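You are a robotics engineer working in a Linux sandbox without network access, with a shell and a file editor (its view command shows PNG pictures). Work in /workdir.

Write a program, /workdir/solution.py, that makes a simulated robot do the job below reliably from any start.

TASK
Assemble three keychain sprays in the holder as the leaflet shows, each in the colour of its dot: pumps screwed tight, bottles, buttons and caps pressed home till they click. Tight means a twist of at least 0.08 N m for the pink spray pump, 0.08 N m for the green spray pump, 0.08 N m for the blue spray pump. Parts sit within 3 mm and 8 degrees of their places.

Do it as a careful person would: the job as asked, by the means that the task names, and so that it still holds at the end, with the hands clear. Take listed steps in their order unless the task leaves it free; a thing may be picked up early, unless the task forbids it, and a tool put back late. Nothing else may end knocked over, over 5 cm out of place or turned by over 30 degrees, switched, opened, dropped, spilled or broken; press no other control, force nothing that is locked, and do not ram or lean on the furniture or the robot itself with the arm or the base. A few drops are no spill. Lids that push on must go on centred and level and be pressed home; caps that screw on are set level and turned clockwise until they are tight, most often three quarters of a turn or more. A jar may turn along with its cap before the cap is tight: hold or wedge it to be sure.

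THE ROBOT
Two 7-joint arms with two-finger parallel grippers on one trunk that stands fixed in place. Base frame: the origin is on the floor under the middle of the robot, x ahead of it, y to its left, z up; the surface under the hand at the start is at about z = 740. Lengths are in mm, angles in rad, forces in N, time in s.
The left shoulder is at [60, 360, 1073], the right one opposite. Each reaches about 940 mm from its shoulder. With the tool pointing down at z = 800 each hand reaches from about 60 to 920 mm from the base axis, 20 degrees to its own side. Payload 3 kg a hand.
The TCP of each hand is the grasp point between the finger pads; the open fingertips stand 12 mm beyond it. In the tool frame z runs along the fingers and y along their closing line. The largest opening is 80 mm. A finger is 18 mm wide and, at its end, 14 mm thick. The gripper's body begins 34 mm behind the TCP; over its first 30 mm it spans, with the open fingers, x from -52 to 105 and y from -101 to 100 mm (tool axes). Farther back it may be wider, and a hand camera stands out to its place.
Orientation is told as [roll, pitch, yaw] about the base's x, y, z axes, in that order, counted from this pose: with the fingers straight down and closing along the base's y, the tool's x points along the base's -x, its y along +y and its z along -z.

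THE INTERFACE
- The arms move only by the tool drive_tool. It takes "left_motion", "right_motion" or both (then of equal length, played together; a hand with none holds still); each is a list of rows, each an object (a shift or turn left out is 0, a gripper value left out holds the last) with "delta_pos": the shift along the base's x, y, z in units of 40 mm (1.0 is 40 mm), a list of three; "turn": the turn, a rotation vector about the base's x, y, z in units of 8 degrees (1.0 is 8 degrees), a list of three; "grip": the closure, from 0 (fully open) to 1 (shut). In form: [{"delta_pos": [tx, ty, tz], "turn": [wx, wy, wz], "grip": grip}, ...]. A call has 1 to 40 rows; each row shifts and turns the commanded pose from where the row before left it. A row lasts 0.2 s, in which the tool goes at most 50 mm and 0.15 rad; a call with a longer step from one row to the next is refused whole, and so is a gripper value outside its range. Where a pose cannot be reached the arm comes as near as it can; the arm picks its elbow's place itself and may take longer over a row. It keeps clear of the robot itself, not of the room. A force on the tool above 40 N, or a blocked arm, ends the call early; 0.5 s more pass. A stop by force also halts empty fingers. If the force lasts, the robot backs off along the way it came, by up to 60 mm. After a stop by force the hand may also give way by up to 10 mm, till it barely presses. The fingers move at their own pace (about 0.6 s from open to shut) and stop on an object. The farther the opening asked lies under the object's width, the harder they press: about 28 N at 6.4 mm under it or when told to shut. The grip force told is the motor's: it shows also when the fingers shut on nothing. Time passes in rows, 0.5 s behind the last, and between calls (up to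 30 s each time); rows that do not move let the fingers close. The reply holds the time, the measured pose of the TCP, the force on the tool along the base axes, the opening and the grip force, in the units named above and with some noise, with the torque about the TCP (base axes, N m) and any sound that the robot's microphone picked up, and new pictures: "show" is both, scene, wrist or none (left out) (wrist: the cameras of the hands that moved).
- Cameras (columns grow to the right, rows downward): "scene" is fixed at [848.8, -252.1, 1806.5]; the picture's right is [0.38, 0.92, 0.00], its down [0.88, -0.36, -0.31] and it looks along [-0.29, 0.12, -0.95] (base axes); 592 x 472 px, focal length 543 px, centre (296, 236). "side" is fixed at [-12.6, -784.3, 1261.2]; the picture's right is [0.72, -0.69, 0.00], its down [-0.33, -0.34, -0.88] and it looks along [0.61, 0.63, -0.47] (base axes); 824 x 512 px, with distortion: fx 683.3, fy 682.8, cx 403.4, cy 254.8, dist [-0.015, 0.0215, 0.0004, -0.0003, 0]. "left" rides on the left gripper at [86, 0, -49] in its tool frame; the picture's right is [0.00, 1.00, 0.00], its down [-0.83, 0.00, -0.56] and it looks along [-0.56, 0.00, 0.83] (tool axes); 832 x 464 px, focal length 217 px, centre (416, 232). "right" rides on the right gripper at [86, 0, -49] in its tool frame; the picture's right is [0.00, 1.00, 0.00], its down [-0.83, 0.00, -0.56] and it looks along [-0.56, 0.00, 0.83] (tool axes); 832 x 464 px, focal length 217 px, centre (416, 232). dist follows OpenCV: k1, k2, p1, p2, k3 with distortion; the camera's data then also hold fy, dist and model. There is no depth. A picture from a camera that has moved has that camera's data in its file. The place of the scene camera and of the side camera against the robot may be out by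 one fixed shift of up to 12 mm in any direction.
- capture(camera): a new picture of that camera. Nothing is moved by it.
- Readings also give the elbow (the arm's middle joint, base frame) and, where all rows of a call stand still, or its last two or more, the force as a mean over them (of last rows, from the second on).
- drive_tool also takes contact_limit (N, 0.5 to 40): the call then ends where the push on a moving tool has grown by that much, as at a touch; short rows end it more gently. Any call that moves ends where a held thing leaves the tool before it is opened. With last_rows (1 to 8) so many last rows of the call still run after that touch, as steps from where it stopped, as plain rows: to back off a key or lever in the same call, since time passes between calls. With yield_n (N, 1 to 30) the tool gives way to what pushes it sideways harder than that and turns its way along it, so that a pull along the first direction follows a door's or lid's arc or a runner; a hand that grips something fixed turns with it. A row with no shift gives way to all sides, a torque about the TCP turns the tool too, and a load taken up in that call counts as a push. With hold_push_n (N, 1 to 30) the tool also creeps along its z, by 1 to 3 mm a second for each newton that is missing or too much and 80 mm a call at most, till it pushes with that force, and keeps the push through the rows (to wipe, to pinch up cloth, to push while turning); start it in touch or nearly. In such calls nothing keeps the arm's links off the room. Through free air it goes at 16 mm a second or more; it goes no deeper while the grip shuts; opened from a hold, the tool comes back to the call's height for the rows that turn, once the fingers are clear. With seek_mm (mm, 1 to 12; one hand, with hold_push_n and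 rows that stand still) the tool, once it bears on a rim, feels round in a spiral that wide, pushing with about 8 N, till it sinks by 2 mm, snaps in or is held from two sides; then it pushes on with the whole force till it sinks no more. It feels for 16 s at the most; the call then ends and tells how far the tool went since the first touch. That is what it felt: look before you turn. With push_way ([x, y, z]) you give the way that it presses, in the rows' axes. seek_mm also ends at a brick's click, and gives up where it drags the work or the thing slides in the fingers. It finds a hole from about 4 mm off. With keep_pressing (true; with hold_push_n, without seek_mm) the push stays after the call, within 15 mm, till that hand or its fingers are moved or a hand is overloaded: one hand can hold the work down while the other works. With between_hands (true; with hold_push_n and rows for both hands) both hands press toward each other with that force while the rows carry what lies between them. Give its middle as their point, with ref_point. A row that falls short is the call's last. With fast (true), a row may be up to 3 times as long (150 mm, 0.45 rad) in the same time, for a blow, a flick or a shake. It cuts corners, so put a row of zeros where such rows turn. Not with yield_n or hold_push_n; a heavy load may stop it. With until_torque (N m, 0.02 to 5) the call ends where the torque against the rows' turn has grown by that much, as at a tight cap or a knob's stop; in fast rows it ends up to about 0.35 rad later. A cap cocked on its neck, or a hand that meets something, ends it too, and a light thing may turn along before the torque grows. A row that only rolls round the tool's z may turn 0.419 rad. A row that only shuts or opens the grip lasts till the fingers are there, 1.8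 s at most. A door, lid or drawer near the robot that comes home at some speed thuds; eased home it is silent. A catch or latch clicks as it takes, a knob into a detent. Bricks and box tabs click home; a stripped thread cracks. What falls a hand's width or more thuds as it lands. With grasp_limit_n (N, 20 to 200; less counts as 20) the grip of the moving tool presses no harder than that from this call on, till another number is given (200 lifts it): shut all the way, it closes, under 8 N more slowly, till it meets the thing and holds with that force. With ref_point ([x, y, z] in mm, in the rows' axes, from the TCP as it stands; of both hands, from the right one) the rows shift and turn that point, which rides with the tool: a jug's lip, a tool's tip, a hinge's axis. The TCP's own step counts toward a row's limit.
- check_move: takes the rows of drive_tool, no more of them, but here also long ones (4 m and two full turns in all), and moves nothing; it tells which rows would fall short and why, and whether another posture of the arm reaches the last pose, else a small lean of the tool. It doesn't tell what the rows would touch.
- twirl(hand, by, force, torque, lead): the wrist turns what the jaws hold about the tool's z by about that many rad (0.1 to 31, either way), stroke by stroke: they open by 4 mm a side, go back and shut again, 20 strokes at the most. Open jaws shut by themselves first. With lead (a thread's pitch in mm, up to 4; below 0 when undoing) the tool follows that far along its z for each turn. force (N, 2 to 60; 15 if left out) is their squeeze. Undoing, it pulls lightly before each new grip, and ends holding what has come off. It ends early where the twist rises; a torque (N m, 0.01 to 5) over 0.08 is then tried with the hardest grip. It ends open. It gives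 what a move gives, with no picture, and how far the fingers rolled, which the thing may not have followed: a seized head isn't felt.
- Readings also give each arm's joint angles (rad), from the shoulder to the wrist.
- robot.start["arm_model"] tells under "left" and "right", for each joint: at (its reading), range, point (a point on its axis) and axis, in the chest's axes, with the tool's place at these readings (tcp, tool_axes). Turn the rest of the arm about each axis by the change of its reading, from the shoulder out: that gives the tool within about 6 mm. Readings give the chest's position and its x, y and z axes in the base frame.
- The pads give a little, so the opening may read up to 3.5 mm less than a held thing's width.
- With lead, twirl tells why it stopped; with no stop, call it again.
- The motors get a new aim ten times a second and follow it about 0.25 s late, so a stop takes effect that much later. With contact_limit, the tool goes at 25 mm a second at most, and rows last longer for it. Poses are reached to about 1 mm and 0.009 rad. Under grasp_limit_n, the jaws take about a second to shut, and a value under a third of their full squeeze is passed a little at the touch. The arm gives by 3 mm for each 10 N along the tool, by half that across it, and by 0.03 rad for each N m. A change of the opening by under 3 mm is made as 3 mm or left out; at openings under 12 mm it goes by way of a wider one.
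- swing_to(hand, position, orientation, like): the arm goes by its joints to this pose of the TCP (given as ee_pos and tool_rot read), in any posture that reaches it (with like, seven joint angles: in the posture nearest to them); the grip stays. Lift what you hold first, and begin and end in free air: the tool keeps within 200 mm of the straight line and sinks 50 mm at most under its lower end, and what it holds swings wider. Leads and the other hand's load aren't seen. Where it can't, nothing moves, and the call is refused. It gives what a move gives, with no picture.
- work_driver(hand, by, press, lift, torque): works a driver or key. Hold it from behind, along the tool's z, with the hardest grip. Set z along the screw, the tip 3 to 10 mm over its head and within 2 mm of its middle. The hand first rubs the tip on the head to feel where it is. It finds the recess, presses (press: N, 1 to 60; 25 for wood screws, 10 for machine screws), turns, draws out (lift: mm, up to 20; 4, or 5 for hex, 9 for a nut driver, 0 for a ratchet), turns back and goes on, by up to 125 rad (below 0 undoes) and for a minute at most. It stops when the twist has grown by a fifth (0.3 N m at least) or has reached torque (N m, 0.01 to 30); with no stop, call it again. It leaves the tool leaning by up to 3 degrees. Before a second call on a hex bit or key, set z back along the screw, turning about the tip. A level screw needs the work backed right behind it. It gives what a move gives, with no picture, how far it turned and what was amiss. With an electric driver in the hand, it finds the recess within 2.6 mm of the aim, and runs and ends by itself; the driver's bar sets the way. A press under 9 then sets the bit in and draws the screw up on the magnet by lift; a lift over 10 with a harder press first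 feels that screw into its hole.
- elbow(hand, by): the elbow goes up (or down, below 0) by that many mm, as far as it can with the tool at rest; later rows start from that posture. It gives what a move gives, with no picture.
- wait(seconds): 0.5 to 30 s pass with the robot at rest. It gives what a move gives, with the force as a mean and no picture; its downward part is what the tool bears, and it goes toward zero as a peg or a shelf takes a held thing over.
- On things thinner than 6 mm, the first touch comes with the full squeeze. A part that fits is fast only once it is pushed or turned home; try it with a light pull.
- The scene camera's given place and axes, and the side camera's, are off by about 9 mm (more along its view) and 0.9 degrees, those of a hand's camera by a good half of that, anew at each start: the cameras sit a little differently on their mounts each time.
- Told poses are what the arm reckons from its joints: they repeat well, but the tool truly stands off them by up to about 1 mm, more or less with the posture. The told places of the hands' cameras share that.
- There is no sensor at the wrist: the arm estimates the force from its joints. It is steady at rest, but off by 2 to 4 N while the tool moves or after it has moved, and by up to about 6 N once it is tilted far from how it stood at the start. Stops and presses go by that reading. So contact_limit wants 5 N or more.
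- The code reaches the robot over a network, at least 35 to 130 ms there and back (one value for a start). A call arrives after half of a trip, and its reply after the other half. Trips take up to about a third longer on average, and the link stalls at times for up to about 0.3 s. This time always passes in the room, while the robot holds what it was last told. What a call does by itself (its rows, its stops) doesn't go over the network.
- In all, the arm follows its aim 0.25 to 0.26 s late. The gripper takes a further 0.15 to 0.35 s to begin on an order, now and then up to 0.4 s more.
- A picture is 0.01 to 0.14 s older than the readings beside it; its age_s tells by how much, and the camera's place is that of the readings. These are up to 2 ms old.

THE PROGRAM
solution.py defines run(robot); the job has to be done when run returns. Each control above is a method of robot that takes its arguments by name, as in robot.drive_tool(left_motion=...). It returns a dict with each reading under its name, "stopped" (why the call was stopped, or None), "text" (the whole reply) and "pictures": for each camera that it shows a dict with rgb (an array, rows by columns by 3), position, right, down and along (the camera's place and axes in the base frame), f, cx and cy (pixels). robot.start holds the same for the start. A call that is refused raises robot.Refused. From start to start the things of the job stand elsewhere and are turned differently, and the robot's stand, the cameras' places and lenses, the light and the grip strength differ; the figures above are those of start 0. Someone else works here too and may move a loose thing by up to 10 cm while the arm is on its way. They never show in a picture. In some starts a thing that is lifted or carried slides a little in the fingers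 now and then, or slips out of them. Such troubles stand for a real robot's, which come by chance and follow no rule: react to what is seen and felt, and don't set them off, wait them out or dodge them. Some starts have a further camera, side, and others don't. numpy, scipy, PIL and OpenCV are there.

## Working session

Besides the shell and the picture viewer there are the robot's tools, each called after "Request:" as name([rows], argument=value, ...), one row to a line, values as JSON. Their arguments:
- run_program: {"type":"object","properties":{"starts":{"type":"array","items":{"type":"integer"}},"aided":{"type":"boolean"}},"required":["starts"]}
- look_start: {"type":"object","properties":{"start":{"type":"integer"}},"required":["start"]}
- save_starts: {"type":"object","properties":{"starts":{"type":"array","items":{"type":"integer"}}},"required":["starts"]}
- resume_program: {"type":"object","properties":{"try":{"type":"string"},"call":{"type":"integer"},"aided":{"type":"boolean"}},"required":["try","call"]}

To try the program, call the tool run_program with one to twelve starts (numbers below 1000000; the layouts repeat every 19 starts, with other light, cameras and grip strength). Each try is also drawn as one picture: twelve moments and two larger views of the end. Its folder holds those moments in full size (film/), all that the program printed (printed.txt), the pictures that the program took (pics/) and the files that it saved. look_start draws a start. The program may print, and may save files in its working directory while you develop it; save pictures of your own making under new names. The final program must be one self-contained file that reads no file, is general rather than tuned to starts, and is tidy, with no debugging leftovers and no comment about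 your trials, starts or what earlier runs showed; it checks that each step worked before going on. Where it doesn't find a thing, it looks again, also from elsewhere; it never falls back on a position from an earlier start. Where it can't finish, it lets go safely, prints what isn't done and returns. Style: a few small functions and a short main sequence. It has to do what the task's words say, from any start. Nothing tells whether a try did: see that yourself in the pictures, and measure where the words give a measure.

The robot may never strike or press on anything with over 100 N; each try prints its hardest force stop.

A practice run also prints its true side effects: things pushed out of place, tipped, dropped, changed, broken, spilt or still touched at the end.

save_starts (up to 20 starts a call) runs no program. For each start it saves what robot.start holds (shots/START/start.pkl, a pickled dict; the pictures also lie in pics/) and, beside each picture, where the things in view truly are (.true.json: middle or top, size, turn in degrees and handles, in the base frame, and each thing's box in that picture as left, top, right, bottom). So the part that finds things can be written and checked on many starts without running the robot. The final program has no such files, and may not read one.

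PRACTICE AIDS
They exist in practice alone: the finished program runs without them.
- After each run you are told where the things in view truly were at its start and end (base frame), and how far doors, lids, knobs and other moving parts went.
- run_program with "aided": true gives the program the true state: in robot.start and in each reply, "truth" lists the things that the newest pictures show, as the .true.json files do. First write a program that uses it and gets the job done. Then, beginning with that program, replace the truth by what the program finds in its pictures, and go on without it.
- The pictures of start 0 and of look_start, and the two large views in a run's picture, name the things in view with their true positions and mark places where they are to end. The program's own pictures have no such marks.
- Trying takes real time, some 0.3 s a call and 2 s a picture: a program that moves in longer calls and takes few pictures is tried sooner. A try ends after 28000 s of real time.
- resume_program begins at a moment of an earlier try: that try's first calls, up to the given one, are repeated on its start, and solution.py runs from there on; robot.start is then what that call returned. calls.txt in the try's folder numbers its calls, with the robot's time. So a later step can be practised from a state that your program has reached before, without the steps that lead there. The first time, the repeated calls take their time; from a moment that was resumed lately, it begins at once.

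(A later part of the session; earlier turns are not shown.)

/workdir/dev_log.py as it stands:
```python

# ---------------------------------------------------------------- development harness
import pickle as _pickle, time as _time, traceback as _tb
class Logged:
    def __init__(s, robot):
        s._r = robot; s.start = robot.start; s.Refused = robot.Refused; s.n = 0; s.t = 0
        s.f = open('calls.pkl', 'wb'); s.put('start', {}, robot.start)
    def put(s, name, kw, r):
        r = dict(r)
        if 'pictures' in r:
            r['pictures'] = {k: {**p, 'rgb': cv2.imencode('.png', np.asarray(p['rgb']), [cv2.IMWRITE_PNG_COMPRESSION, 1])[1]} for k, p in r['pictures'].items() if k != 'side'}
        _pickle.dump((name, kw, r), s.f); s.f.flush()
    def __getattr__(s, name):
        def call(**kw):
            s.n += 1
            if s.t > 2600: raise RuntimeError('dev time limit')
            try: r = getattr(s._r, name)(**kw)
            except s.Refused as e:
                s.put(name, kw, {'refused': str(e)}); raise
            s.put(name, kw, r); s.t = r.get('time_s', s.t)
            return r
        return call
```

```bash
cd /workdir; ls; cat ev.sh; cat mk.sh; cat t_inj2.py; wc -l src/*.py
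```

```text
body.py
cal0.py
cal_s0.pkl
cl.py
dev_log.py
ev.sh
lib0.py
lint.py
meas.py
mk.sh
mkres.py
mkx.sh
mont.py
offl.py
pics
pl.py
plain.py
pv.py
runs
shots
show_truth.py
solution.py
src
src_013
src_014
src_015
src_018
src_024
src_025
src_027
src_029
start0
sub.py
t1.py
t10.py
t11.py
t12.py
t13.py
t14.py
t15.py
t16.py
t17.py
t18.py
t19.py
t2.py
t20.py
t21.py
t22.py
t23.py
t24.py
t25.py
t26.py
t27.py
t28.py
t29.py
t3.py
t30.py
t31.py
t32.py
t33.py
t34.py
t35.py
t36.py
t37.py
t38.py
t39.py
t4.py
t40.py
t41.py
t42.py
t43.py
t44.py
t45.py
t46.py
t47.py
t48.py
t49.py
t5.py
t50.py
t51.py
t52.py
t53.py
t54.py
t55.py
t56.py
t57.py
t58.py
t59.py
t6.py
t60.py
t61.py
t62.py
t63.py
t64.py
t65.py
t66.py
t67.py
t68.py
t69.py
t7.py
t70.py
t71.py
t72.py
t73.py
t74.py
t75.py
t76.py
t77.py
t78.py
t8.py
t9.py
t_flip.py
t_full.py
t_hand.py
t_inj.py
t_inj2.py
t_survey.py
v
x_rel.py
#!/bin/sh
# ev.sh run from to
grep -v '^         ' runs/$1/events.txt | grep -v 'stopped: stopped in row.*force on the tool changed' | grep -v -E 'press_home True|feel_in True| survey $' | awk -v a=${2:-0} -v b=${3:-99999} '$1>=a && $1<=b' | sed 's/  */ /g' | cut -c1-140
#!/bin/sh
cat /workdir/src/*.py /workdir/dev_log.py "$@" > /workdir/solution.py
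# practice only: put collars and buttons on with a wrong bearing, to exercise turn_to_dot
_mh3=measure_hold; _done=set(); _run3=run
def measure_hold(arm,v):
    r=_mh3(arm,v); p=arm.part
    if _G['inject'] and p.kind.faces_dot and str(p) not in _done and _sys._getframe(1).f_code.co_name=='put_on':
        _done.add(str(p)); e=_G['rng'].choice([50,80,100,125,150,180])*(1 if _G['rng'].random()<0.5 else -1)
        for e in (e,-e):
            if best_seat(arm,p,spin(z=e)@arm.hold) is not None:
                arm.hold=spin(z=e)@arm.hold; _ev('INJECT',p,e); break
    return r
def run(robot):
    x=np.array(robot.start['left_ee_pos'])
    _G['inject']=norm(x-START189)>0.5; _G['rng']=np.random.default_rng(int(abs(x).sum()*10))
    _run3(robot)
START189=[552.3, -15.8, 1038.3]
  129 src/a_geom.py
   87 src/b_model.py
  152 src/c_view.py
  238 src/d_arm.py
  233 src/d_parts.py
  155 src/e_bench.py
  181 src/f_grasp.py
  208 src/g_look.py
  405 src/h_work.py
 1788 total
```

```bash
cd /workdir; cat src/h_work.py
```

```text
# ------------------------------------------------------------------ handling a part

def clear_of_floor(arm):
    """Where the fingertips are very low, feel for the floor and keep just over it, so that they do not rub on it."""
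    if room([arm.tool], arm.width, arm.bench.floor, 2) < 2:
        arm.line(shift(z=-8) @ arm.tool, 10, contact_limit=6)
        arm.line(shift(z=1) @ arm.tool)


def close_in(arm, goal):
    """Bring the open hand round a part, gently, and give up if it meets something on the way."""
    arm.line(goal @ shift(z=-APPROACH + 12))
    if not arm.creep(goal):
        raise Trouble(f'the {arm.name} hand met something')
    clear_of_floor(arm)


def bring_out(arm, way):
    """Carry the part just taken into the open; if it catches on something or the arm falls short, put it back."""
    way, part = [arm.tool] + way, arm.part
    arm.line(way[1], 70)
    for done, T in enumerate(way[2:], 2):
        if not arm.creep(T):
            for back in way[:done][::-1]:
                arm.creep(back)
            arm.let_go()
            raise Trouble(f'the {part} could not be brought out')


def take(arm, part, grasp, views):
    """Pick the part up, after a last look from just over it."""
    bench = arm.bench
    bench.other(arm).park()
    arm.grip(grasp.opening)
    arm.swing(part.pose @ grasp.reach @ shift(z=-APPROACH))
    view = arm.look()
    if not is_there(bench, part, [view]):
        raise Trouble(f'the {part} has been moved')
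    settle(bench, part, views + [view])
    tool = part.pose @ grasp.reach
    way = way_out(arm, part, tool, grasp)
    close_in(arm, tool)
    width = TUBE if grasp.use == 'pass' and part.kind is PUMP else part.kind.width
    x, _, z = apply(inv(tool), arm.tool[:3, 3])
    arm.pinch(part, grasp.hold @ shift(x, 0, z), *((0, grasp.opening - 5) if grasp.use == 'move' else (width, width)))
    bring_out(arm, way or [tool @ shift(z=-14), tool @ shift(z=-APPROACH)])


def hand_over(giver):
    """Pass the held part to the other hand, which takes it from its top."""
    part, taker = giver.part, giver.bench.other(giver)
    for _ in range(3):
        place = meeting(giver, part, giver.hold)
        if place is None:
            raise Trouble(f'there is no room to pass the {part} on')
        give, hold = place
        giver.swing(give)
        taker.grip(part.kind.width + 10)
        taker.swing(give @ inv(giver.hold) @ hold @ shift(z=-APPROACH - 10))
        if measure_hold(giver, [giver.look(), taker.look()]) < 5:
            break
        taker.park()
    hold = (meeting(giver, part, giver.hold) or place)[1]
    goal = giver.tool @ inv(giver.hold) @ hold
    close_in(taker, goal)
    taker.pinch(part, hold @ shift(z=(inv(goal) @ taker.tool)[2, 3]), part.kind.width, part.kind.width)
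    giver.let_go()
    for arm in giver, taker:
        arm.line(arm.tool @ shift(z=-APPROACH))
    giver.park()
    return taker


def handy(bench, part, where):
    """Whether the part, lying so, could be taken squarely when its turn comes and the stacks have grown."""
    poses = [other.pose for other in bench.parts]
    for other in bench.parts:
        if KINDS.index(other.kind) <= KINDS.index(part.kind):
            other.pose = where if other is part else bench.seat(other)
    possible = any(plans(bench, part, [grasp for grasp in square_options(bench, part) if grasp.cost < 5]))
    for other, T in zip(bench.parts, poses):
        other.pose = T
    return possible


def free_places(arm):
    """Poses in which the held part could rest on the mat, the roomiest first."""
    bench, kind = arm.bench, arm.part.kind
    spots = apply(bench.origin, np.mgrid[-130:50:15, -360:361:15, -19:-18].reshape(3, -1).T)
    tall = bench.screens + [s for part in bench.parts for s in moved(bench.seat(part), part.kind.solids)]
    merit = (np.minimum(distance(spots + (0, 0, 10), bench.things()), 70) + 0.4 * np.minimum(distance(spots, tall), 110)
             - 0.04 * np.abs(spots[:, 1] - arm.side * 170))
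    attitudes = [resting(kind, T @ inv(arm.hold)) for T in (arm.tool, DOWN)] + [spin(y=45) @ DOWN @ inv(arm.hold)]
    for attitude in attitudes:
        attitude[:3, 3] = 0
        points, left = apply(attitude, skin(kind.solids, 3)), merit.copy()
        lifted = shift(*-(points.min(0) + points.max(0))[:2] / 2, -points[:, 2].min()) @ attitude
        for _ in range(6 * ((attitude @ arm.hold)[2, 2] < -0.55)):
            spot = spots[np.argmax(left)]
            left[norm(spots - spot, axis=1) < 50] = -np.inf
            poses = shift(*spot) @ spin(z=np.arange(0, 360, 30)) @ lifted
            yield from sorted(poses, key=lambda T: arm.bother(T @ arm.hold) - 0.5 * T[0, 2])


def has_room(arm, where, margin):
    """Whether the held part can be lowered straight to a pose, and the hand then be drawn back."""
    way, things, opening = shift(z=np.arange(4, 60, 11)) @ where, arm.bench.things(), min(arm.width + 12, 80)
    return (gap_to(apply(way, skin(arm.part.kind.solids, 5)), things).min() > margin and
            room(way @ arm.hold, opening, things) > 0.6 * margin and
            can_reach(arm, arm.part, way[0] @ arm.hold, opening))


def over_free_place(arm):
    """Bring the held part over a free spot, if possible one from which it can be taken well; return its pose there."""
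    def places(margin):
        return islice((T for T in free_places(arm) if has_room(arm, T, margin)), 16)

    roomy = list(places(12))
    for where in chain((T for T in roomy if handy(arm.bench, arm.part, T)), roomy, places(4)):
        with suppress(NoWay):
            arm.swing(shift(z=55) @ where @ arm.hold)
            return where
    raise Trouble(f'there is no room to put the {arm.part} down')


def set_down(arm):
    goal = over_free_place(arm) @ arm.hold
    arm.line(shift(z=20) @ goal)
    lower(arm, goal, 1.5)
    where = arm.tool @ inv(arm.hold)
    clear_of_floor(arm)
    arm.part.pose = where
    arm.let_go()
    arm.line(arm.tool @ shift(z=-APPROACH))


def pick(bench, part, squarely=True):
    """Measure the part and take it, or else a neighbour that is in the way: the arm, and what its grasp is good for."""
    arm = bench.nearest_arms(part)[0]
    views = inspect(arm, part)
    for options in [square_options] * (squarely and orient(arm, part, views)) + [loose_options]:
        for taker, grasp in islice(plans(bench, part, options(bench, part)), 8):
            with suppress(NoWay):
                take(taker, part, grasp, views)
                return taker, grasp.use
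    loose = [other for other in bench.parts if other is not part and not other.fitted and other.pose is not None]
    if not (squarely and loose):
        raise Trouble(f'there is no way to take the {part}')
    return pick(bench, min(loose, key=lambda other: distance(part.pose[None, :3, 3], other.solids())[0]), False)


def fetch(bench, part):
    """Get the part into a hand that holds it from its top, and return that arm."""
    for _ in range(5):
        arm, use = pick(bench, part)
        if use != 'move':
            return hand_over(arm) if use == 'pass' else arm
        set_down(arm)
    raise Trouble(f'the {part} could not be brought upright')


# ------------------------------------------------------------------ fitting a part

TORQUE = 0.14       # N m, well over what counts as tight
PITCH, THREAD = 3, 6
TUBE_ENTERS = 30    # a pump that stops higher over its seat has not got its tube into the bottle


def lower(arm, goal, beyond=5):
    """Lower the hand till it touches, and tell how far over the goal it then is."""
    if (arm.tool - goal)[2, 3] < 14 or not arm.line(shift(z=12) @ goal, 15, contact_limit=6):
        arm.line(shift(z=-beyond) @ goal, 10, contact_limit=6)
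    return (arm.tool - goal)[2, 3]


def push(arm, force):
    arm.drive([{}] * 6, hold_push_n=force, push_way=[0, 0, -1])


def press(arm, clicks, forces):
    """Push down harder and harder till there has been a click, and tell whether there has."""
    for force in forces:
        if arm.bench.clicks == clicks:
            push(arm, force)
    return arm.bench.clicks > clicks


def feel_in(arm, goal, rise):
    """Lower the part onto its seat and press it; on a rim, feel round, then try a little aside. Tell if it is on."""
    kind, clicks = arm.part.kind, arm.bench.clicks

    def height():
        return (arm.tool - goal)[2, 3]

    def on_rim():
        return height() > kind.rim and arm.bench.clicks == clicks

    for x, y in ((0, 0), (1.7, 0), (-1.7, 0), (0, 1.7), (0, -1.7), (3.4, 0), (-3.4, 0)):
        aim = shift(*goal[:2, :2] @ (x, y)) @ goal
        if x or y:
            clear = 4 + max(height(), kind.rim + 2, rise * (height() > TUBE_ENTERS))
            arm.line(shift(z=clear - height()) @ arm.tool, 30)
            arm.line(shift(z=clear) @ aim, 30)
        if lower(arm, aim) < TUBE_ENTERS and on_rim() and not (x or y):
            push(arm, 8)
            if on_rim():
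                arm.drive([{}] * 3, hold_push_n=8, seek_mm=4)
        if not on_rim() and (press(arm, clicks, kind.pushes) or kind not in (BUTTON, CAP)):
            return True
    return False


def put_on(arm):
    """Bring the held part over its stack, see how it sits in the fingers, and tell whether it then goes on."""
    bench, part = arm.bench, arm.part
    stack = [s for other in bench.under(part) for s in other.solids()]
    rise = hull(bench.screens[0], *stack)[:, 2].max() - hull(*moved(bench.seat(part), part.kind.solids))[:, 2].min()

    def goal():
        seat = best_seat(arm, part, arm.hold)
        if seat is None:
            raise Trouble(f'the {part} cannot be brought to its seat')
        return seat @ arm.hold

    arm.swing(shift(z=rise + 35) @ goal())
    for _ in range(2):
        view = arm.look()
        measure_hold(arm, [view] + (side_views(arm) if part.kind in (BOTTLE, PUMP) else []))
        track_holder(bench, [view])
        arm.swing(shift(z=rise + 12) @ (aim := goal()))
        if feel_in(arm, aim, rise):
            return True
        arm.line(shift(z=rise + 35) @ aim, 60)
    return False


def press_with_fingertips(arm, part):
    """Press the top of a stack, and tell whether it has clicked or is right down."""
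    top = hull(*part.solids())[:, 2].max()
    goal, clicks = shift(*part.pose[:2, 3], top + 12) @ spin(z=heading(-arm.tool[:3, 0])) @ DOWN, arm.bench.clicks
    arm.grip(0)
    arm.line(shift(z=15) @ goal)
    lower(arm, goal)
    home = press(arm, clicks, (12, *BOTTLE.pushes)) or (arm.tool - goal)[2, 3] < 1
    arm.line(shift(z=45) @ goal)
    return home


def peel_off(arm, part):
    """A bottle's wall may cling to an open pad, which would lift it; rolling the hand both ways frees it."""
    here = shift(z=2) @ arm.tool
    for roll in (15, 18, 20):
        if not clings(arm, part):
            break
        arm.follow([arm.reading('joint angles')], here)
        for turn in (roll, -roll, 0):
            arm.line(here @ spin(z=turn))


def screw_tight(arm, part):
    """Grip the pump anew, upright, and turn it till it is tight and down its thread; if it won't go, undo it again."""
    goal = shift(*part.pose[:2, 3], part.pose[2, 3] + part.kind.tips + 12) @ spin(z=heading(-arm.tool[:3, 0])) @ DOWN
    arm.line(shift(z=THREAD) @ goal, 30)
    reply = arm.call('twirl', hand=arm.name, by=31, force=20, torque=TORQUE, lead=PITCH)
    if 'twist' in (reply['stopped'] or '') and reply['fingers rolled'] > 1.6 * np.pi * THREAD / PITCH:
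        return True
    arm.call('twirl', hand=arm.name, by=-16, force=30, lead=-PITCH)
    arm.grip(part.kind.width + 12)
    return False


def check_seat(arm, part):
    view = arm.look()
    track_holder(arm.bench, [view])
    part.pose = arm.bench.seat(part)
    if not is_there(arm.bench, part, [view]):
        raise Trouble(f'the {part} is not on its seat')


def bearing(arm, part):
    """How far from the dot a seated collar's ring or button's nozzle points; a quarter turn if it is hidden."""
    view = arm.look()
    if part.kind is COLLAR:
        return key_ring(part, view)
    turn, seen = nozzle(arm.bench, part, view)
    return turn if seen else 90


def stroke(part, turn):
    """The hand's rolls before and after it turns back a part that points so far off; they keep it clear of a tab."""
    step, tab = np.clip(turn, -70, 70), turn - 180 * np.sign(turn) * (abs(turn) > 120)
    start = np.clip(step / 2, tab - 20, tab + 20) if part.kind is COLLAR else step / 2
    return start, start - step


def turn_to_dot(arm, part):
    """Turn a seated collar or button to the dot; going a little too far and back leaves the stack straight."""
    def tool(turn=0, height=0):
        return part.pose @ from_top(part.kind.tips + height, 180 + turn)

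    arm.grip(part.kind.width + 12)
    arm.swing(tool(height=50))
    for _ in range(8):
        arm.line(tool(height=20))
        turn = bearing(arm, part)
        if abs(turn) < 4:
            break
        start, end = stroke(part, turn)
        arm.line(tool(start, 20))
        if arm.creep(tool(start)):
            arm.grip(0)
            arm.line(tool(end - 2 * np.sign(turn)))
            arm.line(tool(end))
            arm.let_go()
        arm.line(shift(z=20) @ arm.tool)
    else:
        print(f'Not done: the {part} was not seen to point at its dot')
    arm.line(tool(height=50))


def turn_over(arm):
    """Take the held part to be upside down, and let the other hand take it by its lower end."""
    arm.hold = spin(x=180) @ arm.hold
    return hand_over(arm)


def fit_part(arm):
    """Put the held part on its stack and make it fast; press again while a click is missing or has been undone."""
    bench, part, clicks = arm.bench, arm.part, arm.bench.clicks
    if not (put_on(arm) or part.kind is CAP and put_on(arm := turn_over(arm))):
        raise Trouble(f'the {part} does not go on')
    arm.let_go()
    part.pose = bench.seat(part)
    if part.kind is BOTTLE:
        peel_off(arm, part)
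    part.fast = screw_tight(arm, part) if part.kind is PUMP else bench.clicks > clicks
    arm.line(shift(z=50) @ arm.tool)
    earlier_clicks = sum(bool(other.fitted and other.kind.pushes) for other in bench.parts)
    if part.kind.pushes and bench.clicks - bench.pops <= earlier_clicks:
        part.fast |= press_with_fingertips(arm, part)
    if not part.fast and (part.kind.pushes or part.kind is PUMP):
        raise Trouble(f'the {part} is not fast')
    check_seat(arm, part)
    part.fitted = True
    if part.kind.faces_dot:
        turn_to_dot(arm, part)
    elif part.kind is PUMP:     # the screwing may have turned the collar
        turn_to_dot(arm, bench.under(part)[-2])


# ------------------------------------------------------------------ the job

def back_off(arm):
    """Free the hand: draw it back along its fingers, put down what it holds, and park it."""
    if arm.part is None and arm.width < 12:
        arm.grip(14)
    if room([arm.tool], arm.width, arm.bench.obstacles(arm), 30) < 30:
        arm.line(arm.tool @ shift(z=-APPROACH - 15), 60)
    if arm.part:
        set_down(arm)
    arm.park()


def next_step(bench):
    """Clear one part out of a corner that the stacks would shut, or else fit the next one."""
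    loose = [part for part in bench.parts if not part.fitted]
    due = [part for part in loose if part.kind is loose[0].kind and part.pose is not None]
    if not due:
        raise Trouble(f'the {loose[0]} was not found')
    for part in loose:
        if part.pose is not None and part.chances:
            part.chances -= 1
            if not handy(bench, part, part.pose):
                set_down(pick(bench, part, squarely=False)[0])
            part.chances = 0
    part = next((part for part in due if any(plans(bench, part, square_options(bench, part)))), due[0])
    fit_part(fetch(bench, part))


def attempt(bench, step, *arguments):
    try:
        step(*arguments)
    except (Trouble, bench.robot.Refused, ValueError) as trouble:
        print(f'Trouble: {trouble}')


def assemble(bench):
    survey(bench)
    for _ in range(2 * len(bench.parts)):
        if not all(part.fitted for part in bench.parts):
            next_step(bench)


def run(robot):
    bench = Bench(robot)
    for _ in range(20):
        if not any(arm.part for arm in bench.arms):
            attempt(bench, assemble, bench)
        for arm in sorted(bench.arms, key=lambda arm: arm.part is not None):
            attempt(bench, back_off, arm)
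        if all(part.fitted for part in bench.parts):
            return
    print('Not done:', ', '.join(str(part) for part in bench.parts if not part.fitted))
```

```bash
cd /workdir; ls runs | grep 030; sh ev.sh 030_start411 0 99999 | uniq | head -250
```

```text
030_start189
030_start400
030_start403
030_start406
030_start409
030_start411
030_start413
030_start416
 37 71 inspect blue button right 
 46 88 take blue button right move cost 3.3 w 12.2 
 49 92 stopped: stopped (right hand): the held thing left the tool; the commanded pose
 49 94 TROUBLE the blue button slipped out of the hand
 88 165 inspect pink bumper left err [0.6 -0.3 -2.1] tilt 15/15 
 88 165 orient pink bumper True views 2 err [0.6 -0.3 -2.1] tilt 15/15 
 96 178 take pink bumper left fit cost 0.4 w 38.8 
 98 181 measure_hold pink bumper left slide 1.3 d(tool) [0.0 0.0 0.0] [0.0 0.0 0.0] err [-0.6 -0.0 -0.5] tilt 0/0 
 101 186 lower pink bumper over 6.8 F [0.3 -1.7 0.3] 
 103 188 stopped: stopped in row 3 (left hand): it sank and bears again, or is held from
 106 194 fit_part DONE pink bumper err [0.4 -0.1 -0.4] tilt 0/0 
 112 202 inspect green bumper left err [0.2 -0.3 -0.4] tilt 0/0 
 112 202 orient green bumper True views 2 err [0.2 -0.3 -0.4] tilt 0/0 
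 120 217 take green bumper left fit cost 0.2 w 38.8 
 122 219 measure_hold green bumper left slide 1.1 d(tool) [0.0 0.0 0.0] [0.0 0.0 0.0] err [-0.0 -1.7 0.4] tilt 0/1 
 125 223 lower green bumper over 6.6 F [1.1 -1.5 0.2] 
 129 228 fit_part DONE green bumper err [-0.1 -0.4 -0.4] tilt 0/0 
 137 244 inspect blue bumper right err [0.1 -0.1 -0.4] tilt 0/0 
 137 244 orient blue bumper True views 2 err [0.1 -0.1 -0.4] tilt 0/0 
 145 257 take blue bumper right fit cost 0.2 w 38.8 
 147 260 measure_hold blue bumper right slide 0.5 d(tool) [0.0 0.0 0.0] [0.0 0.0 0.0] err [-0.3 -0.9 -0.6] tilt 0/0 
 150 265 lower blue bumper over -0.1 F [-1.1 1.3 0.9] 
 153 268 fit_part DONE blue bumper err [-0.5 0.0 -0.4] tilt 0/0 
 162 283 inspect pink bottle left err [1.5 -1.1 -0.4] tilt 90/90 
 170 297 take pink bottle left pass cost 2.2 w 32.6 
 177 306 measure_hold pink bottle left slide 2.2 d(tool) [-1.8 -0.3 0.1] [-0.0 0.7 -0.0] err [-0.3 0.4 -0.1] tilt 44/45 
 185 319 hand_over pink bottle to right w 33.0 
 192 330 measure_hold pink bottle right slide 1.4 d(tool) [0.6 0.2 -0.5] [0.1 0.6 -0.0] err [0.5 -0.1 -0.3] tilt 1/1 
 195 336 lower pink bottle over 1.2 F [0.5 -0.3 0.6] 
 196 336 heard: snap
 196 338 press True F [-4.8 -1.8 17.8] z 813.7 
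 198 340 clings pink bottle True 
 203 346 clings pink bottle False 
 205 347 fit_part DONE pink bottle err [0.2 -1.0 -0.4] tilt 0/0 
 213 360 inspect green bottle left err [1.6 -1.2 -0.4] tilt 90/90 
 221 375 take green bottle left pass cost 2.5 w 32.6 
 228 384 measure_hold green bottle left slide 1.9 d(tool) [-1.6 -0.3 1.1] [-0.0 -0.1 -0.0] err [-0.7 0.0 -0.5] tilt 45/46 
 236 398 hand_over green bottle to right w 33.0 
 245 410 measure_hold green bottle right slide 1.8 d(tool) [-1.0 -0.9 -0.8] [0.0 0.5 -0.0] err [-0.9 -0.5 -1.0] tilt 1/0 
 248 415 lower green bottle over 1.2 F [-1.6 0.2 3.2] 
 250 417 heard: snap
 250 419 press True F [-11.5 -5.4 25.5] z 812.9 
 252 421 clings green bottle False 
 254 423 fit_part DONE green bottle err [-1.3 -1.2 -0.4] tilt 0/0 
 262 436 inspect blue bottle left err [1.5 -0.6 -2.9] tilt 106/106 
 271 452 take blue bottle left pass cost 2.5 w 32.6 
 278 461 measure_hold blue bottle left slide 4.8 d(tool) [-2.3 -0.7 2.1] [-0.0 1.6 -0.0] err [0.3 0.4 0.2] tilt 43/44 
 286 475 hand_over blue bottle to right w 32.6 
 295 487 measure_hold blue bottle right slide 1.9 d(tool) [-1.0 -0.5 -0.7] [0.0 -0.6 -0.0] err [-0.1 -1.7 -0.6] tilt 0/0 
 298 493 lower blue bottle over 1.3 F [-0.4 1.1 2.0] 
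 300 495 heard: snap
 300 496 press True F [-9.8 -4.0 24.3] z 813.9 
 302 498 clings blue bottle True 
 307 504 clings blue bottle False 
 309 505 fit_part DONE blue bottle err [-0.3 -0.2 -0.4] tilt 0/0 
 317 518 inspect pink collar left err [0.4 -0.7 -1.8] tilt 0/0 yaw -179/-180.0 
 326 535 take pink collar left fit cost 0.4 w 25.2 
 328 537 measure_hold pink collar left slide 0.3 d(tool) [0.0 0.0 0.0] [0.0 0.0 0.0] err [0.3 -0.8 -2.3] tilt 0/0 yaw -180/179.0 
 328 537 INJECT pink collar -80
 331 546 lower pink collar over -1.6 F [1.6 1.1 0.6] 
 337 552 bearing pink collar -75.0 err [-11.4 -12.9 -0.4] tilt 0/0 yaw 180/99.0 
 346 565 bearing pink collar -8.0 err [-1.4 -1.9 -0.4] tilt 0/0 yaw 180/170.0 
 355 574 bearing pink collar -3.0 err [-1.4 -1.9 -0.4] tilt 0/0 yaw 180/178.0 
 356 576 fit_part DONE pink collar err [-1.4 -1.9 -0.4] tilt 0/0 yaw 180/178.0 
 362 585 inspect green collar left err [0.4 -0.6 -1.8] tilt 0/0 yaw -179/-180.0 
 371 601 take green collar left fit cost 0.4 w 25.2 
 374 604 measure_hold green collar left slide 0.6 d(tool) [0.0 0.0 0.0] [0.0 0.0 0.0] err [0.5 -1.1 -2.2] tilt 0/0 yaw 180/179.0 
 374 604 INJECT green collar -50
 377 611 lower green collar over -0.8 F [1.2 0.0 0.6] 
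 383 616 bearing green collar -44.0 err [-4.3 -9.8 -0.4] tilt 0/0 yaw 180/130.0 
 392 628 bearing green collar -3.0 err [-1.3 -0.8 -0.4] tilt 0/0 yaw 180/176.0 
 393 629 fit_part DONE green collar err [-1.3 -0.8 -0.4] tilt 0/0 yaw 180/176.0 
 400 640 inspect blue collar left err [0.3 -0.7 -1.7] tilt 0/0 yaw -179/-180.0 
 409 656 take blue collar left fit cost 0.4 w 25.2 
 413 661 measure_hold blue collar left slide 0.3 d(tool) [0.0 0.0 0.0] [0.0 0.0 0.0] err [0.2 -1.2 -2.6] tilt 0/0 yaw -180/179.0 
 413 661 INJECT blue collar -150
 417 671 lower blue collar over 8.7 F [1.1 -1.0 0.6] 
 422 693 lower blue collar over 8.2 F [1.3 -0.7 1.4] 
 425 696 lower blue collar over 8.5 F [1.7 0.6 2.0] 
 428 700 lower blue collar over 8.5 F [-0.3 0.9 0.7] 
 431 703 lower blue collar over 8.5 F [-0.1 -0.1 1.7] 
 434 707 lower blue collar over 8.4 F [1.1 0.2 1.0] 
 437 710 lower blue collar over 8.6 F [0.4 -0.7 -0.4] 
 437 710 feel_in False [-1.7 -1.6 8.6] 
 439 712 TROUBLE the blue collar does not show in the hand
 444 722 lower blue collar over 1.3 F [1.4 -0.8 -0.5] 
 448 726 set_down left 
 488 795 inspect blue collar left err [1.1 -0.9 0.1] tilt 0/0 yaw 21/20.0 
 498 810 take blue collar left fit cost 1.0 w 24.8 
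 502 817 measure_hold blue collar left slide 1.1 d(tool) [0.0 0.0 0.0] [0.0 0.0 0.0] err [-2.7 -1.3 -0.9] tilt 0/0 yaw 180/179.0 
 505 822 lower blue collar over 9.1 F [1.6 -1.0 1.4] 
 510 844 lower blue collar over 9.1 F [1.6 -0.6 -1.3] 
 513 848 lower blue collar over 8.6 F [1.8 -0.6 -0.6] 
 516 851 lower blue collar over 8.9 F [3.6 -0.7 -0.7] 
 519 854 lower blue collar over 8.9 F [3.6 0.6 -1.1] 
 522 857 lower blue collar over 10.5 F [1.9 0.4 -1.3] 
 526 862 lower blue collar over 9.9 F [2.1 0.9 0.8] 
 526 862 feel_in False [3.4 -0.6 9.9] 
 528 863 measure_hold blue collar left slide 29.4 d(tool) [1.5 -0.6 3.5] [-7.6 -29.1 -30.0] err [-4.6 3.9 -1.9] tilt 30/44 yaw 146/174.0 
 528 863 TROUBLE the blue collar cannot be brought to its seat
 533 872 lower blue collar over 3.3 F [2.6 -2.0 -1.2] 
 535 874 set_down left 
 575 945 inspect blue collar left err [7.3 -11.3 12.4] tilt 92/90 yaw 32/122.0 
 580 953 TROUBLE the left hand met something
 620 1024 inspect blue collar left err [7.3 -10.3 12.2] tilt 91/90 yaw 32/122.0 
 625 1032 TROUBLE the left hand met something
 665 1101 inspect blue collar left err [7.4 -11.5 12.3] tilt 91/90 yaw 33/122.0 
 670 1109 TROUBLE the left hand met something
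 710 1180 inspect blue collar left err [7.3 -10.6 12.1] tilt 91/90 yaw 32/122.0 
 715 1188 TROUBLE the left hand met something
 755 1260 inspect blue collar left err [7.5 -11.5 12.3] tilt 92/90 yaw 32/122.0 
 760 1268 TROUBLE the left hand met something
 800 1336 inspect blue collar left err [7.3 -11.3 12.2] tilt 91/90 yaw 33/123.0 
 805 1344 TROUBLE the left hand met something
 845 1413 inspect blue collar left err [7.1 -11.3 12.2] tilt 91/90 yaw 32/123.0 
 850 1421 TROUBLE the left hand met something
 890 1488 inspect blue collar left err [7.5 -11.4 12.3] tilt 91/90 yaw 33/123.0 
 895 1496 TROUBLE the left hand met something
 935 1566 inspect blue collar left err [7.3 -10.5 12.3] tilt 91/90 yaw 32/123.0 
 940 1574 TROUBLE the left hand met something
 980 1643 inspect blue collar left err [7.6 -10.3 12.3] tilt 92/90 yaw 32/123.0 
 985 1651 TROUBLE the left hand met something
1025 1719 inspect blue collar left err [7.2 -11.2 12.4] tilt 91/90 yaw 32/123.0 
1030 1728 TROUBLE the left hand met something
1070 1799 inspect blue collar left err [0.4 -0.4 0.1] tilt 0/180 yaw 131/130.0 
1080 1815 take blue collar left fit cost 1.0 w 24.8 
1083 1819 measure_hold blue collar left slide 0.8 d(tool) [0.0 0.0 0.0] [0.0 0.0 0.0] err [-0.8 -0.9 -0.4] tilt 0/180 yaw 180/180.0 
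1086 1825 lower blue collar over -0.4 F [0.6 -1.3 0.3] 
1092 1829 bearing blue collar -2.0 err [-2.1 -1.2 -0.4] tilt 0/180 yaw -180/-180.0 
1093 1831 fit_part DONE blue collar err [-2.1 -1.2 -0.4] tilt 0/180 yaw -180/-180.0 
1102 1848 inspect pink pump right err [0.6 -0.1 0.6] tilt 90/89 
1113 1867 take pink pump right pass cost 2.2 w 1.4 
1121 1879 measure_hold pink pump right slide 3.1 d(tool) [-2.6 -0.1 -0.5] [-0.0 1.6 0.0] err [0.5 -2.4 -2.7] tilt 43/44 
1129 1893 hand_over pink pump to left w 22.8 
1138 1907 measure_hold pink pump left slide 3.8 d(tool) [2.8 -0.9 -0.9] [-1.0 -3.1 0.0] err [1.4 -0.1 -3.8] tilt 3/1 
1141 1916 lower pink pump over 2.7 F [1.2 -0.4 0.1] 
1144 1918 stopped: the twist at the wrist rose to the torque asked for
1144 1966 screw_tight True z 1.2 
1150 1973 bearing pink collar 1.0 err [-0.1 0.0 -0.4] tilt 0/0 yaw -180/179.0 
1151 1974 fit_part DONE pink pump err [0.4 -1.0 0.6] tilt 0/0 
1160 1984 inspect green pump left err [-0.5 -0.4 -0.4] tilt 90/90 
1170 2002 take green pump left pass cost 3.9 w 1.4 
1179 2016 measure_hold green pump left slide 1.4 d(tool) [-0.9 -0.5 -0.7] [-0.0 -0.1 -0.0] err [-0.7 0.9 -0.9] tilt 45/46 
1187 2030 hand_over green pump to right w 23.5 
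1194 2040 measure_hold green pump right slide 4.6 d(tool) [3.5 0.6 -2.9] [0.0 0.1 -0.0] err [2.7 -0.7 -3.0] tilt 0/1 
1197 2048 lower green pump over 3.3 F [-1.0 0.9 3.8] 
1200 2050 stopped: the twist at the wrist rose to the torque asked for
1200 2109 screw_tight True z 1.4 
1205 2113 bearing green collar -2.0 err [-1.3 0.1 -0.4] tilt 0/0 yaw 180/179.0 
1206 2114 fit_part DONE green pump err [0.2 0.1 0.6] tilt 0/0 
1215 2126 inspect blue pump right err [-0.1 1.6 -0.4] tilt 90/90 
1224 2142 take blue pump right pass cost 3.2 w 1.4 
1232 2153 measure_hold blue pump right slide 3.2 d(tool) [-3.0 -0.2 0.0] [-0.0 0.5 0.0] err [0.7 -3.8 -2.5] tilt 45/44 
1240 2167 hand_over blue pump to left w 23.1 
1249 2182 measure_hold blue pump left slide 2.3 d(tool) [1.4 -0.4 -1.1] [-0.5 -2.2 0.0] err [0.4 -1.1 -4.5] tilt 2/0 
1252 2191 lower blue pump over 1.9 F [0.8 -1.4 0.5] 
1255 2193 stopped: the twist at the wrist rose to the torque asked for
1255 2244 screw_tight True z 1.8 
1261 2251 bearing blue collar 0.0 err [-0.1 -1.0 -0.4] tilt 0/180 yaw 180/-179.0 
1262 2252 fit_part DONE blue pump err [0.4 0.0 0.6] tilt 0/0 
1269 2264 inspect pink button right err [0.4 0.3 0.1] tilt 90/180 yaw -179/-138.0 
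1271 2266 orient pink button True views 3 err [0.6 -1.3 0.1] tilt 180/180 yaw -0/-138.0 
1280 2284 take pink button right pass cost 3.7 w 11.6 
1290 2298 measure_hold pink button right slide 1.8 d(tool) [-1.5 -0.7 -0.8] [0.0 -0.0 0.0] err [-0.4 1.1 0.1] tilt 82/89 yaw 13/-180.0 
1298 2312 hand_over pink button to left w 11.6 
1304 2321 measure_hold pink button left slide 4.3 d(tool) [-2.1 2.0 -3.1] [-0.0 0.1 -0.0] err [1.7 -2.4 -1.3] tilt 0/7 yaw -180/-39.0 
1304 2321 INJECT pink button -80
1310 2335 lower pink button over 2.0 F [-0.8 -1.4 -1.3] 
1312 2339 press False F [-0.4 -1.7 13.6] z 876.2 
1315 2343 lower pink button over 6.1 F [-0.6 -0.9 0.9] 
1318 2346 lower pink button over 1.0 F [-1.3 -2.0 -0.5] 
1320 2350 press False F [-0.8 -1.0 14.5] z 875.7 
1323 2354 lower pink button over 5.1 F [1.1 -1.1 -0.4] 
1326 2358 lower pink button over 4.8 F [0.3 -1.6 -0.6] 
1329 2361 lower pink button over -0.6 F [-0.6 -1.0 1.0] 
1331 2363 heard: pop
1331 2365 press False F [-3.5 -0.1 16.2] z 876.4 
1334 2370 lower pink button over 0.6 F [-0.3 -2.9 1.2] 
1336 2373 press False F [0.4 -1.8 14.9] z 875.7 
1336 2373 feel_in False [4.8 1.3 -1.7] 
1338 2375 measure_hold pink button left slide 1.6 d(tool) [-0.0 0.0 0.0] [-0.0 0.0 0.0] err [1.0 -2.1 -4.1] tilt 1/50 yaw 180/-117.0 
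1341 2379 lower pink button over 5.8 F [1.3 -0.4 1.2] 
1346 2401 lower pink button over 2.1 F [1.8 -1.5 0.6] 
1348 2405 press False F [0.4 -1.9 14.8] z 876.3 
1351 2410 lower pink button over -0.5 F [0.4 -0.5 2.1] 
1353 2413 press False F [0.3 -0.1 14.6] z 874.5 
1356 2417 lower pink button over 3.5 F [1.9 -1.2 1.1] 
1359 2421 lower pink button over 3.2 F [0.7 -1.0 1.2] 
1361 2425 press False F [0.6 0.3 14.7] z 874.7 
1364 2429 lower pink button over 4.7 F [1.2 -0.6 2.2] 
1367 2433 lower pink button over 0.1 F [0.5 -0.2 0.7] 
1369 2436 press False F [1.8 -0.5 14.7] z 874.0 
1369 2436 feel_in False [4.9 2.0 -3.4] 
1370 2438 TROUBLE the pink button does not go on
1374 2444 lower pink button over -1.9 F [1.4 -1.4 0.0] 
1376 2446 set_down left 
1417 2516 inspect pink button left err [-0.4 -0.8 0.1] tilt 90/90 yaw -148/-55.0 
1417 2516 orient pink button True views 2 err [-0.4 -0.8 0.1] tilt 90/90 yaw -148/-55.0 
1428 2536 take pink button left pass cost 2.8 w 12.2 
1437 2550 measure_hold pink button left slide 4.0 d(tool) [-3.8 -0.8 0.5] [-0.0 -0.1 -0.0] err [0.2 1.0 -1.8] tilt 45/45 yaw 90/115.0 
1445 2564 hand_over pink button to right w 11.6 
1448 2569 measure_hold pink button right slide 0.8 d(tool) [0.0 0.0 0.0] [0.0 0.0 0.0] err [-0.4 0.5 -1.7] tilt 0/1 yaw -180/-161.0 
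1451 2574 lower pink button over 1.8 F [-1.2 1.9 2.7] 
1452 2574 heard: snap
1452 2575 press True F [-1.1 1.4 11.2] z 876.4 
1458 2584 lower None over 1.9 F [0.7 0.5 3.5] 
1462 2591 press False F [-1.7 0.9 25.3] z 879.1 
1463 2592 press_with_fingertips True 
1468 2598 bearing pink button 90.0 err [-0.9 -1.2 -0.4] tilt 0/0 yaw -180/-161.0 
1471 2602 Traceback (most recent call last):
```

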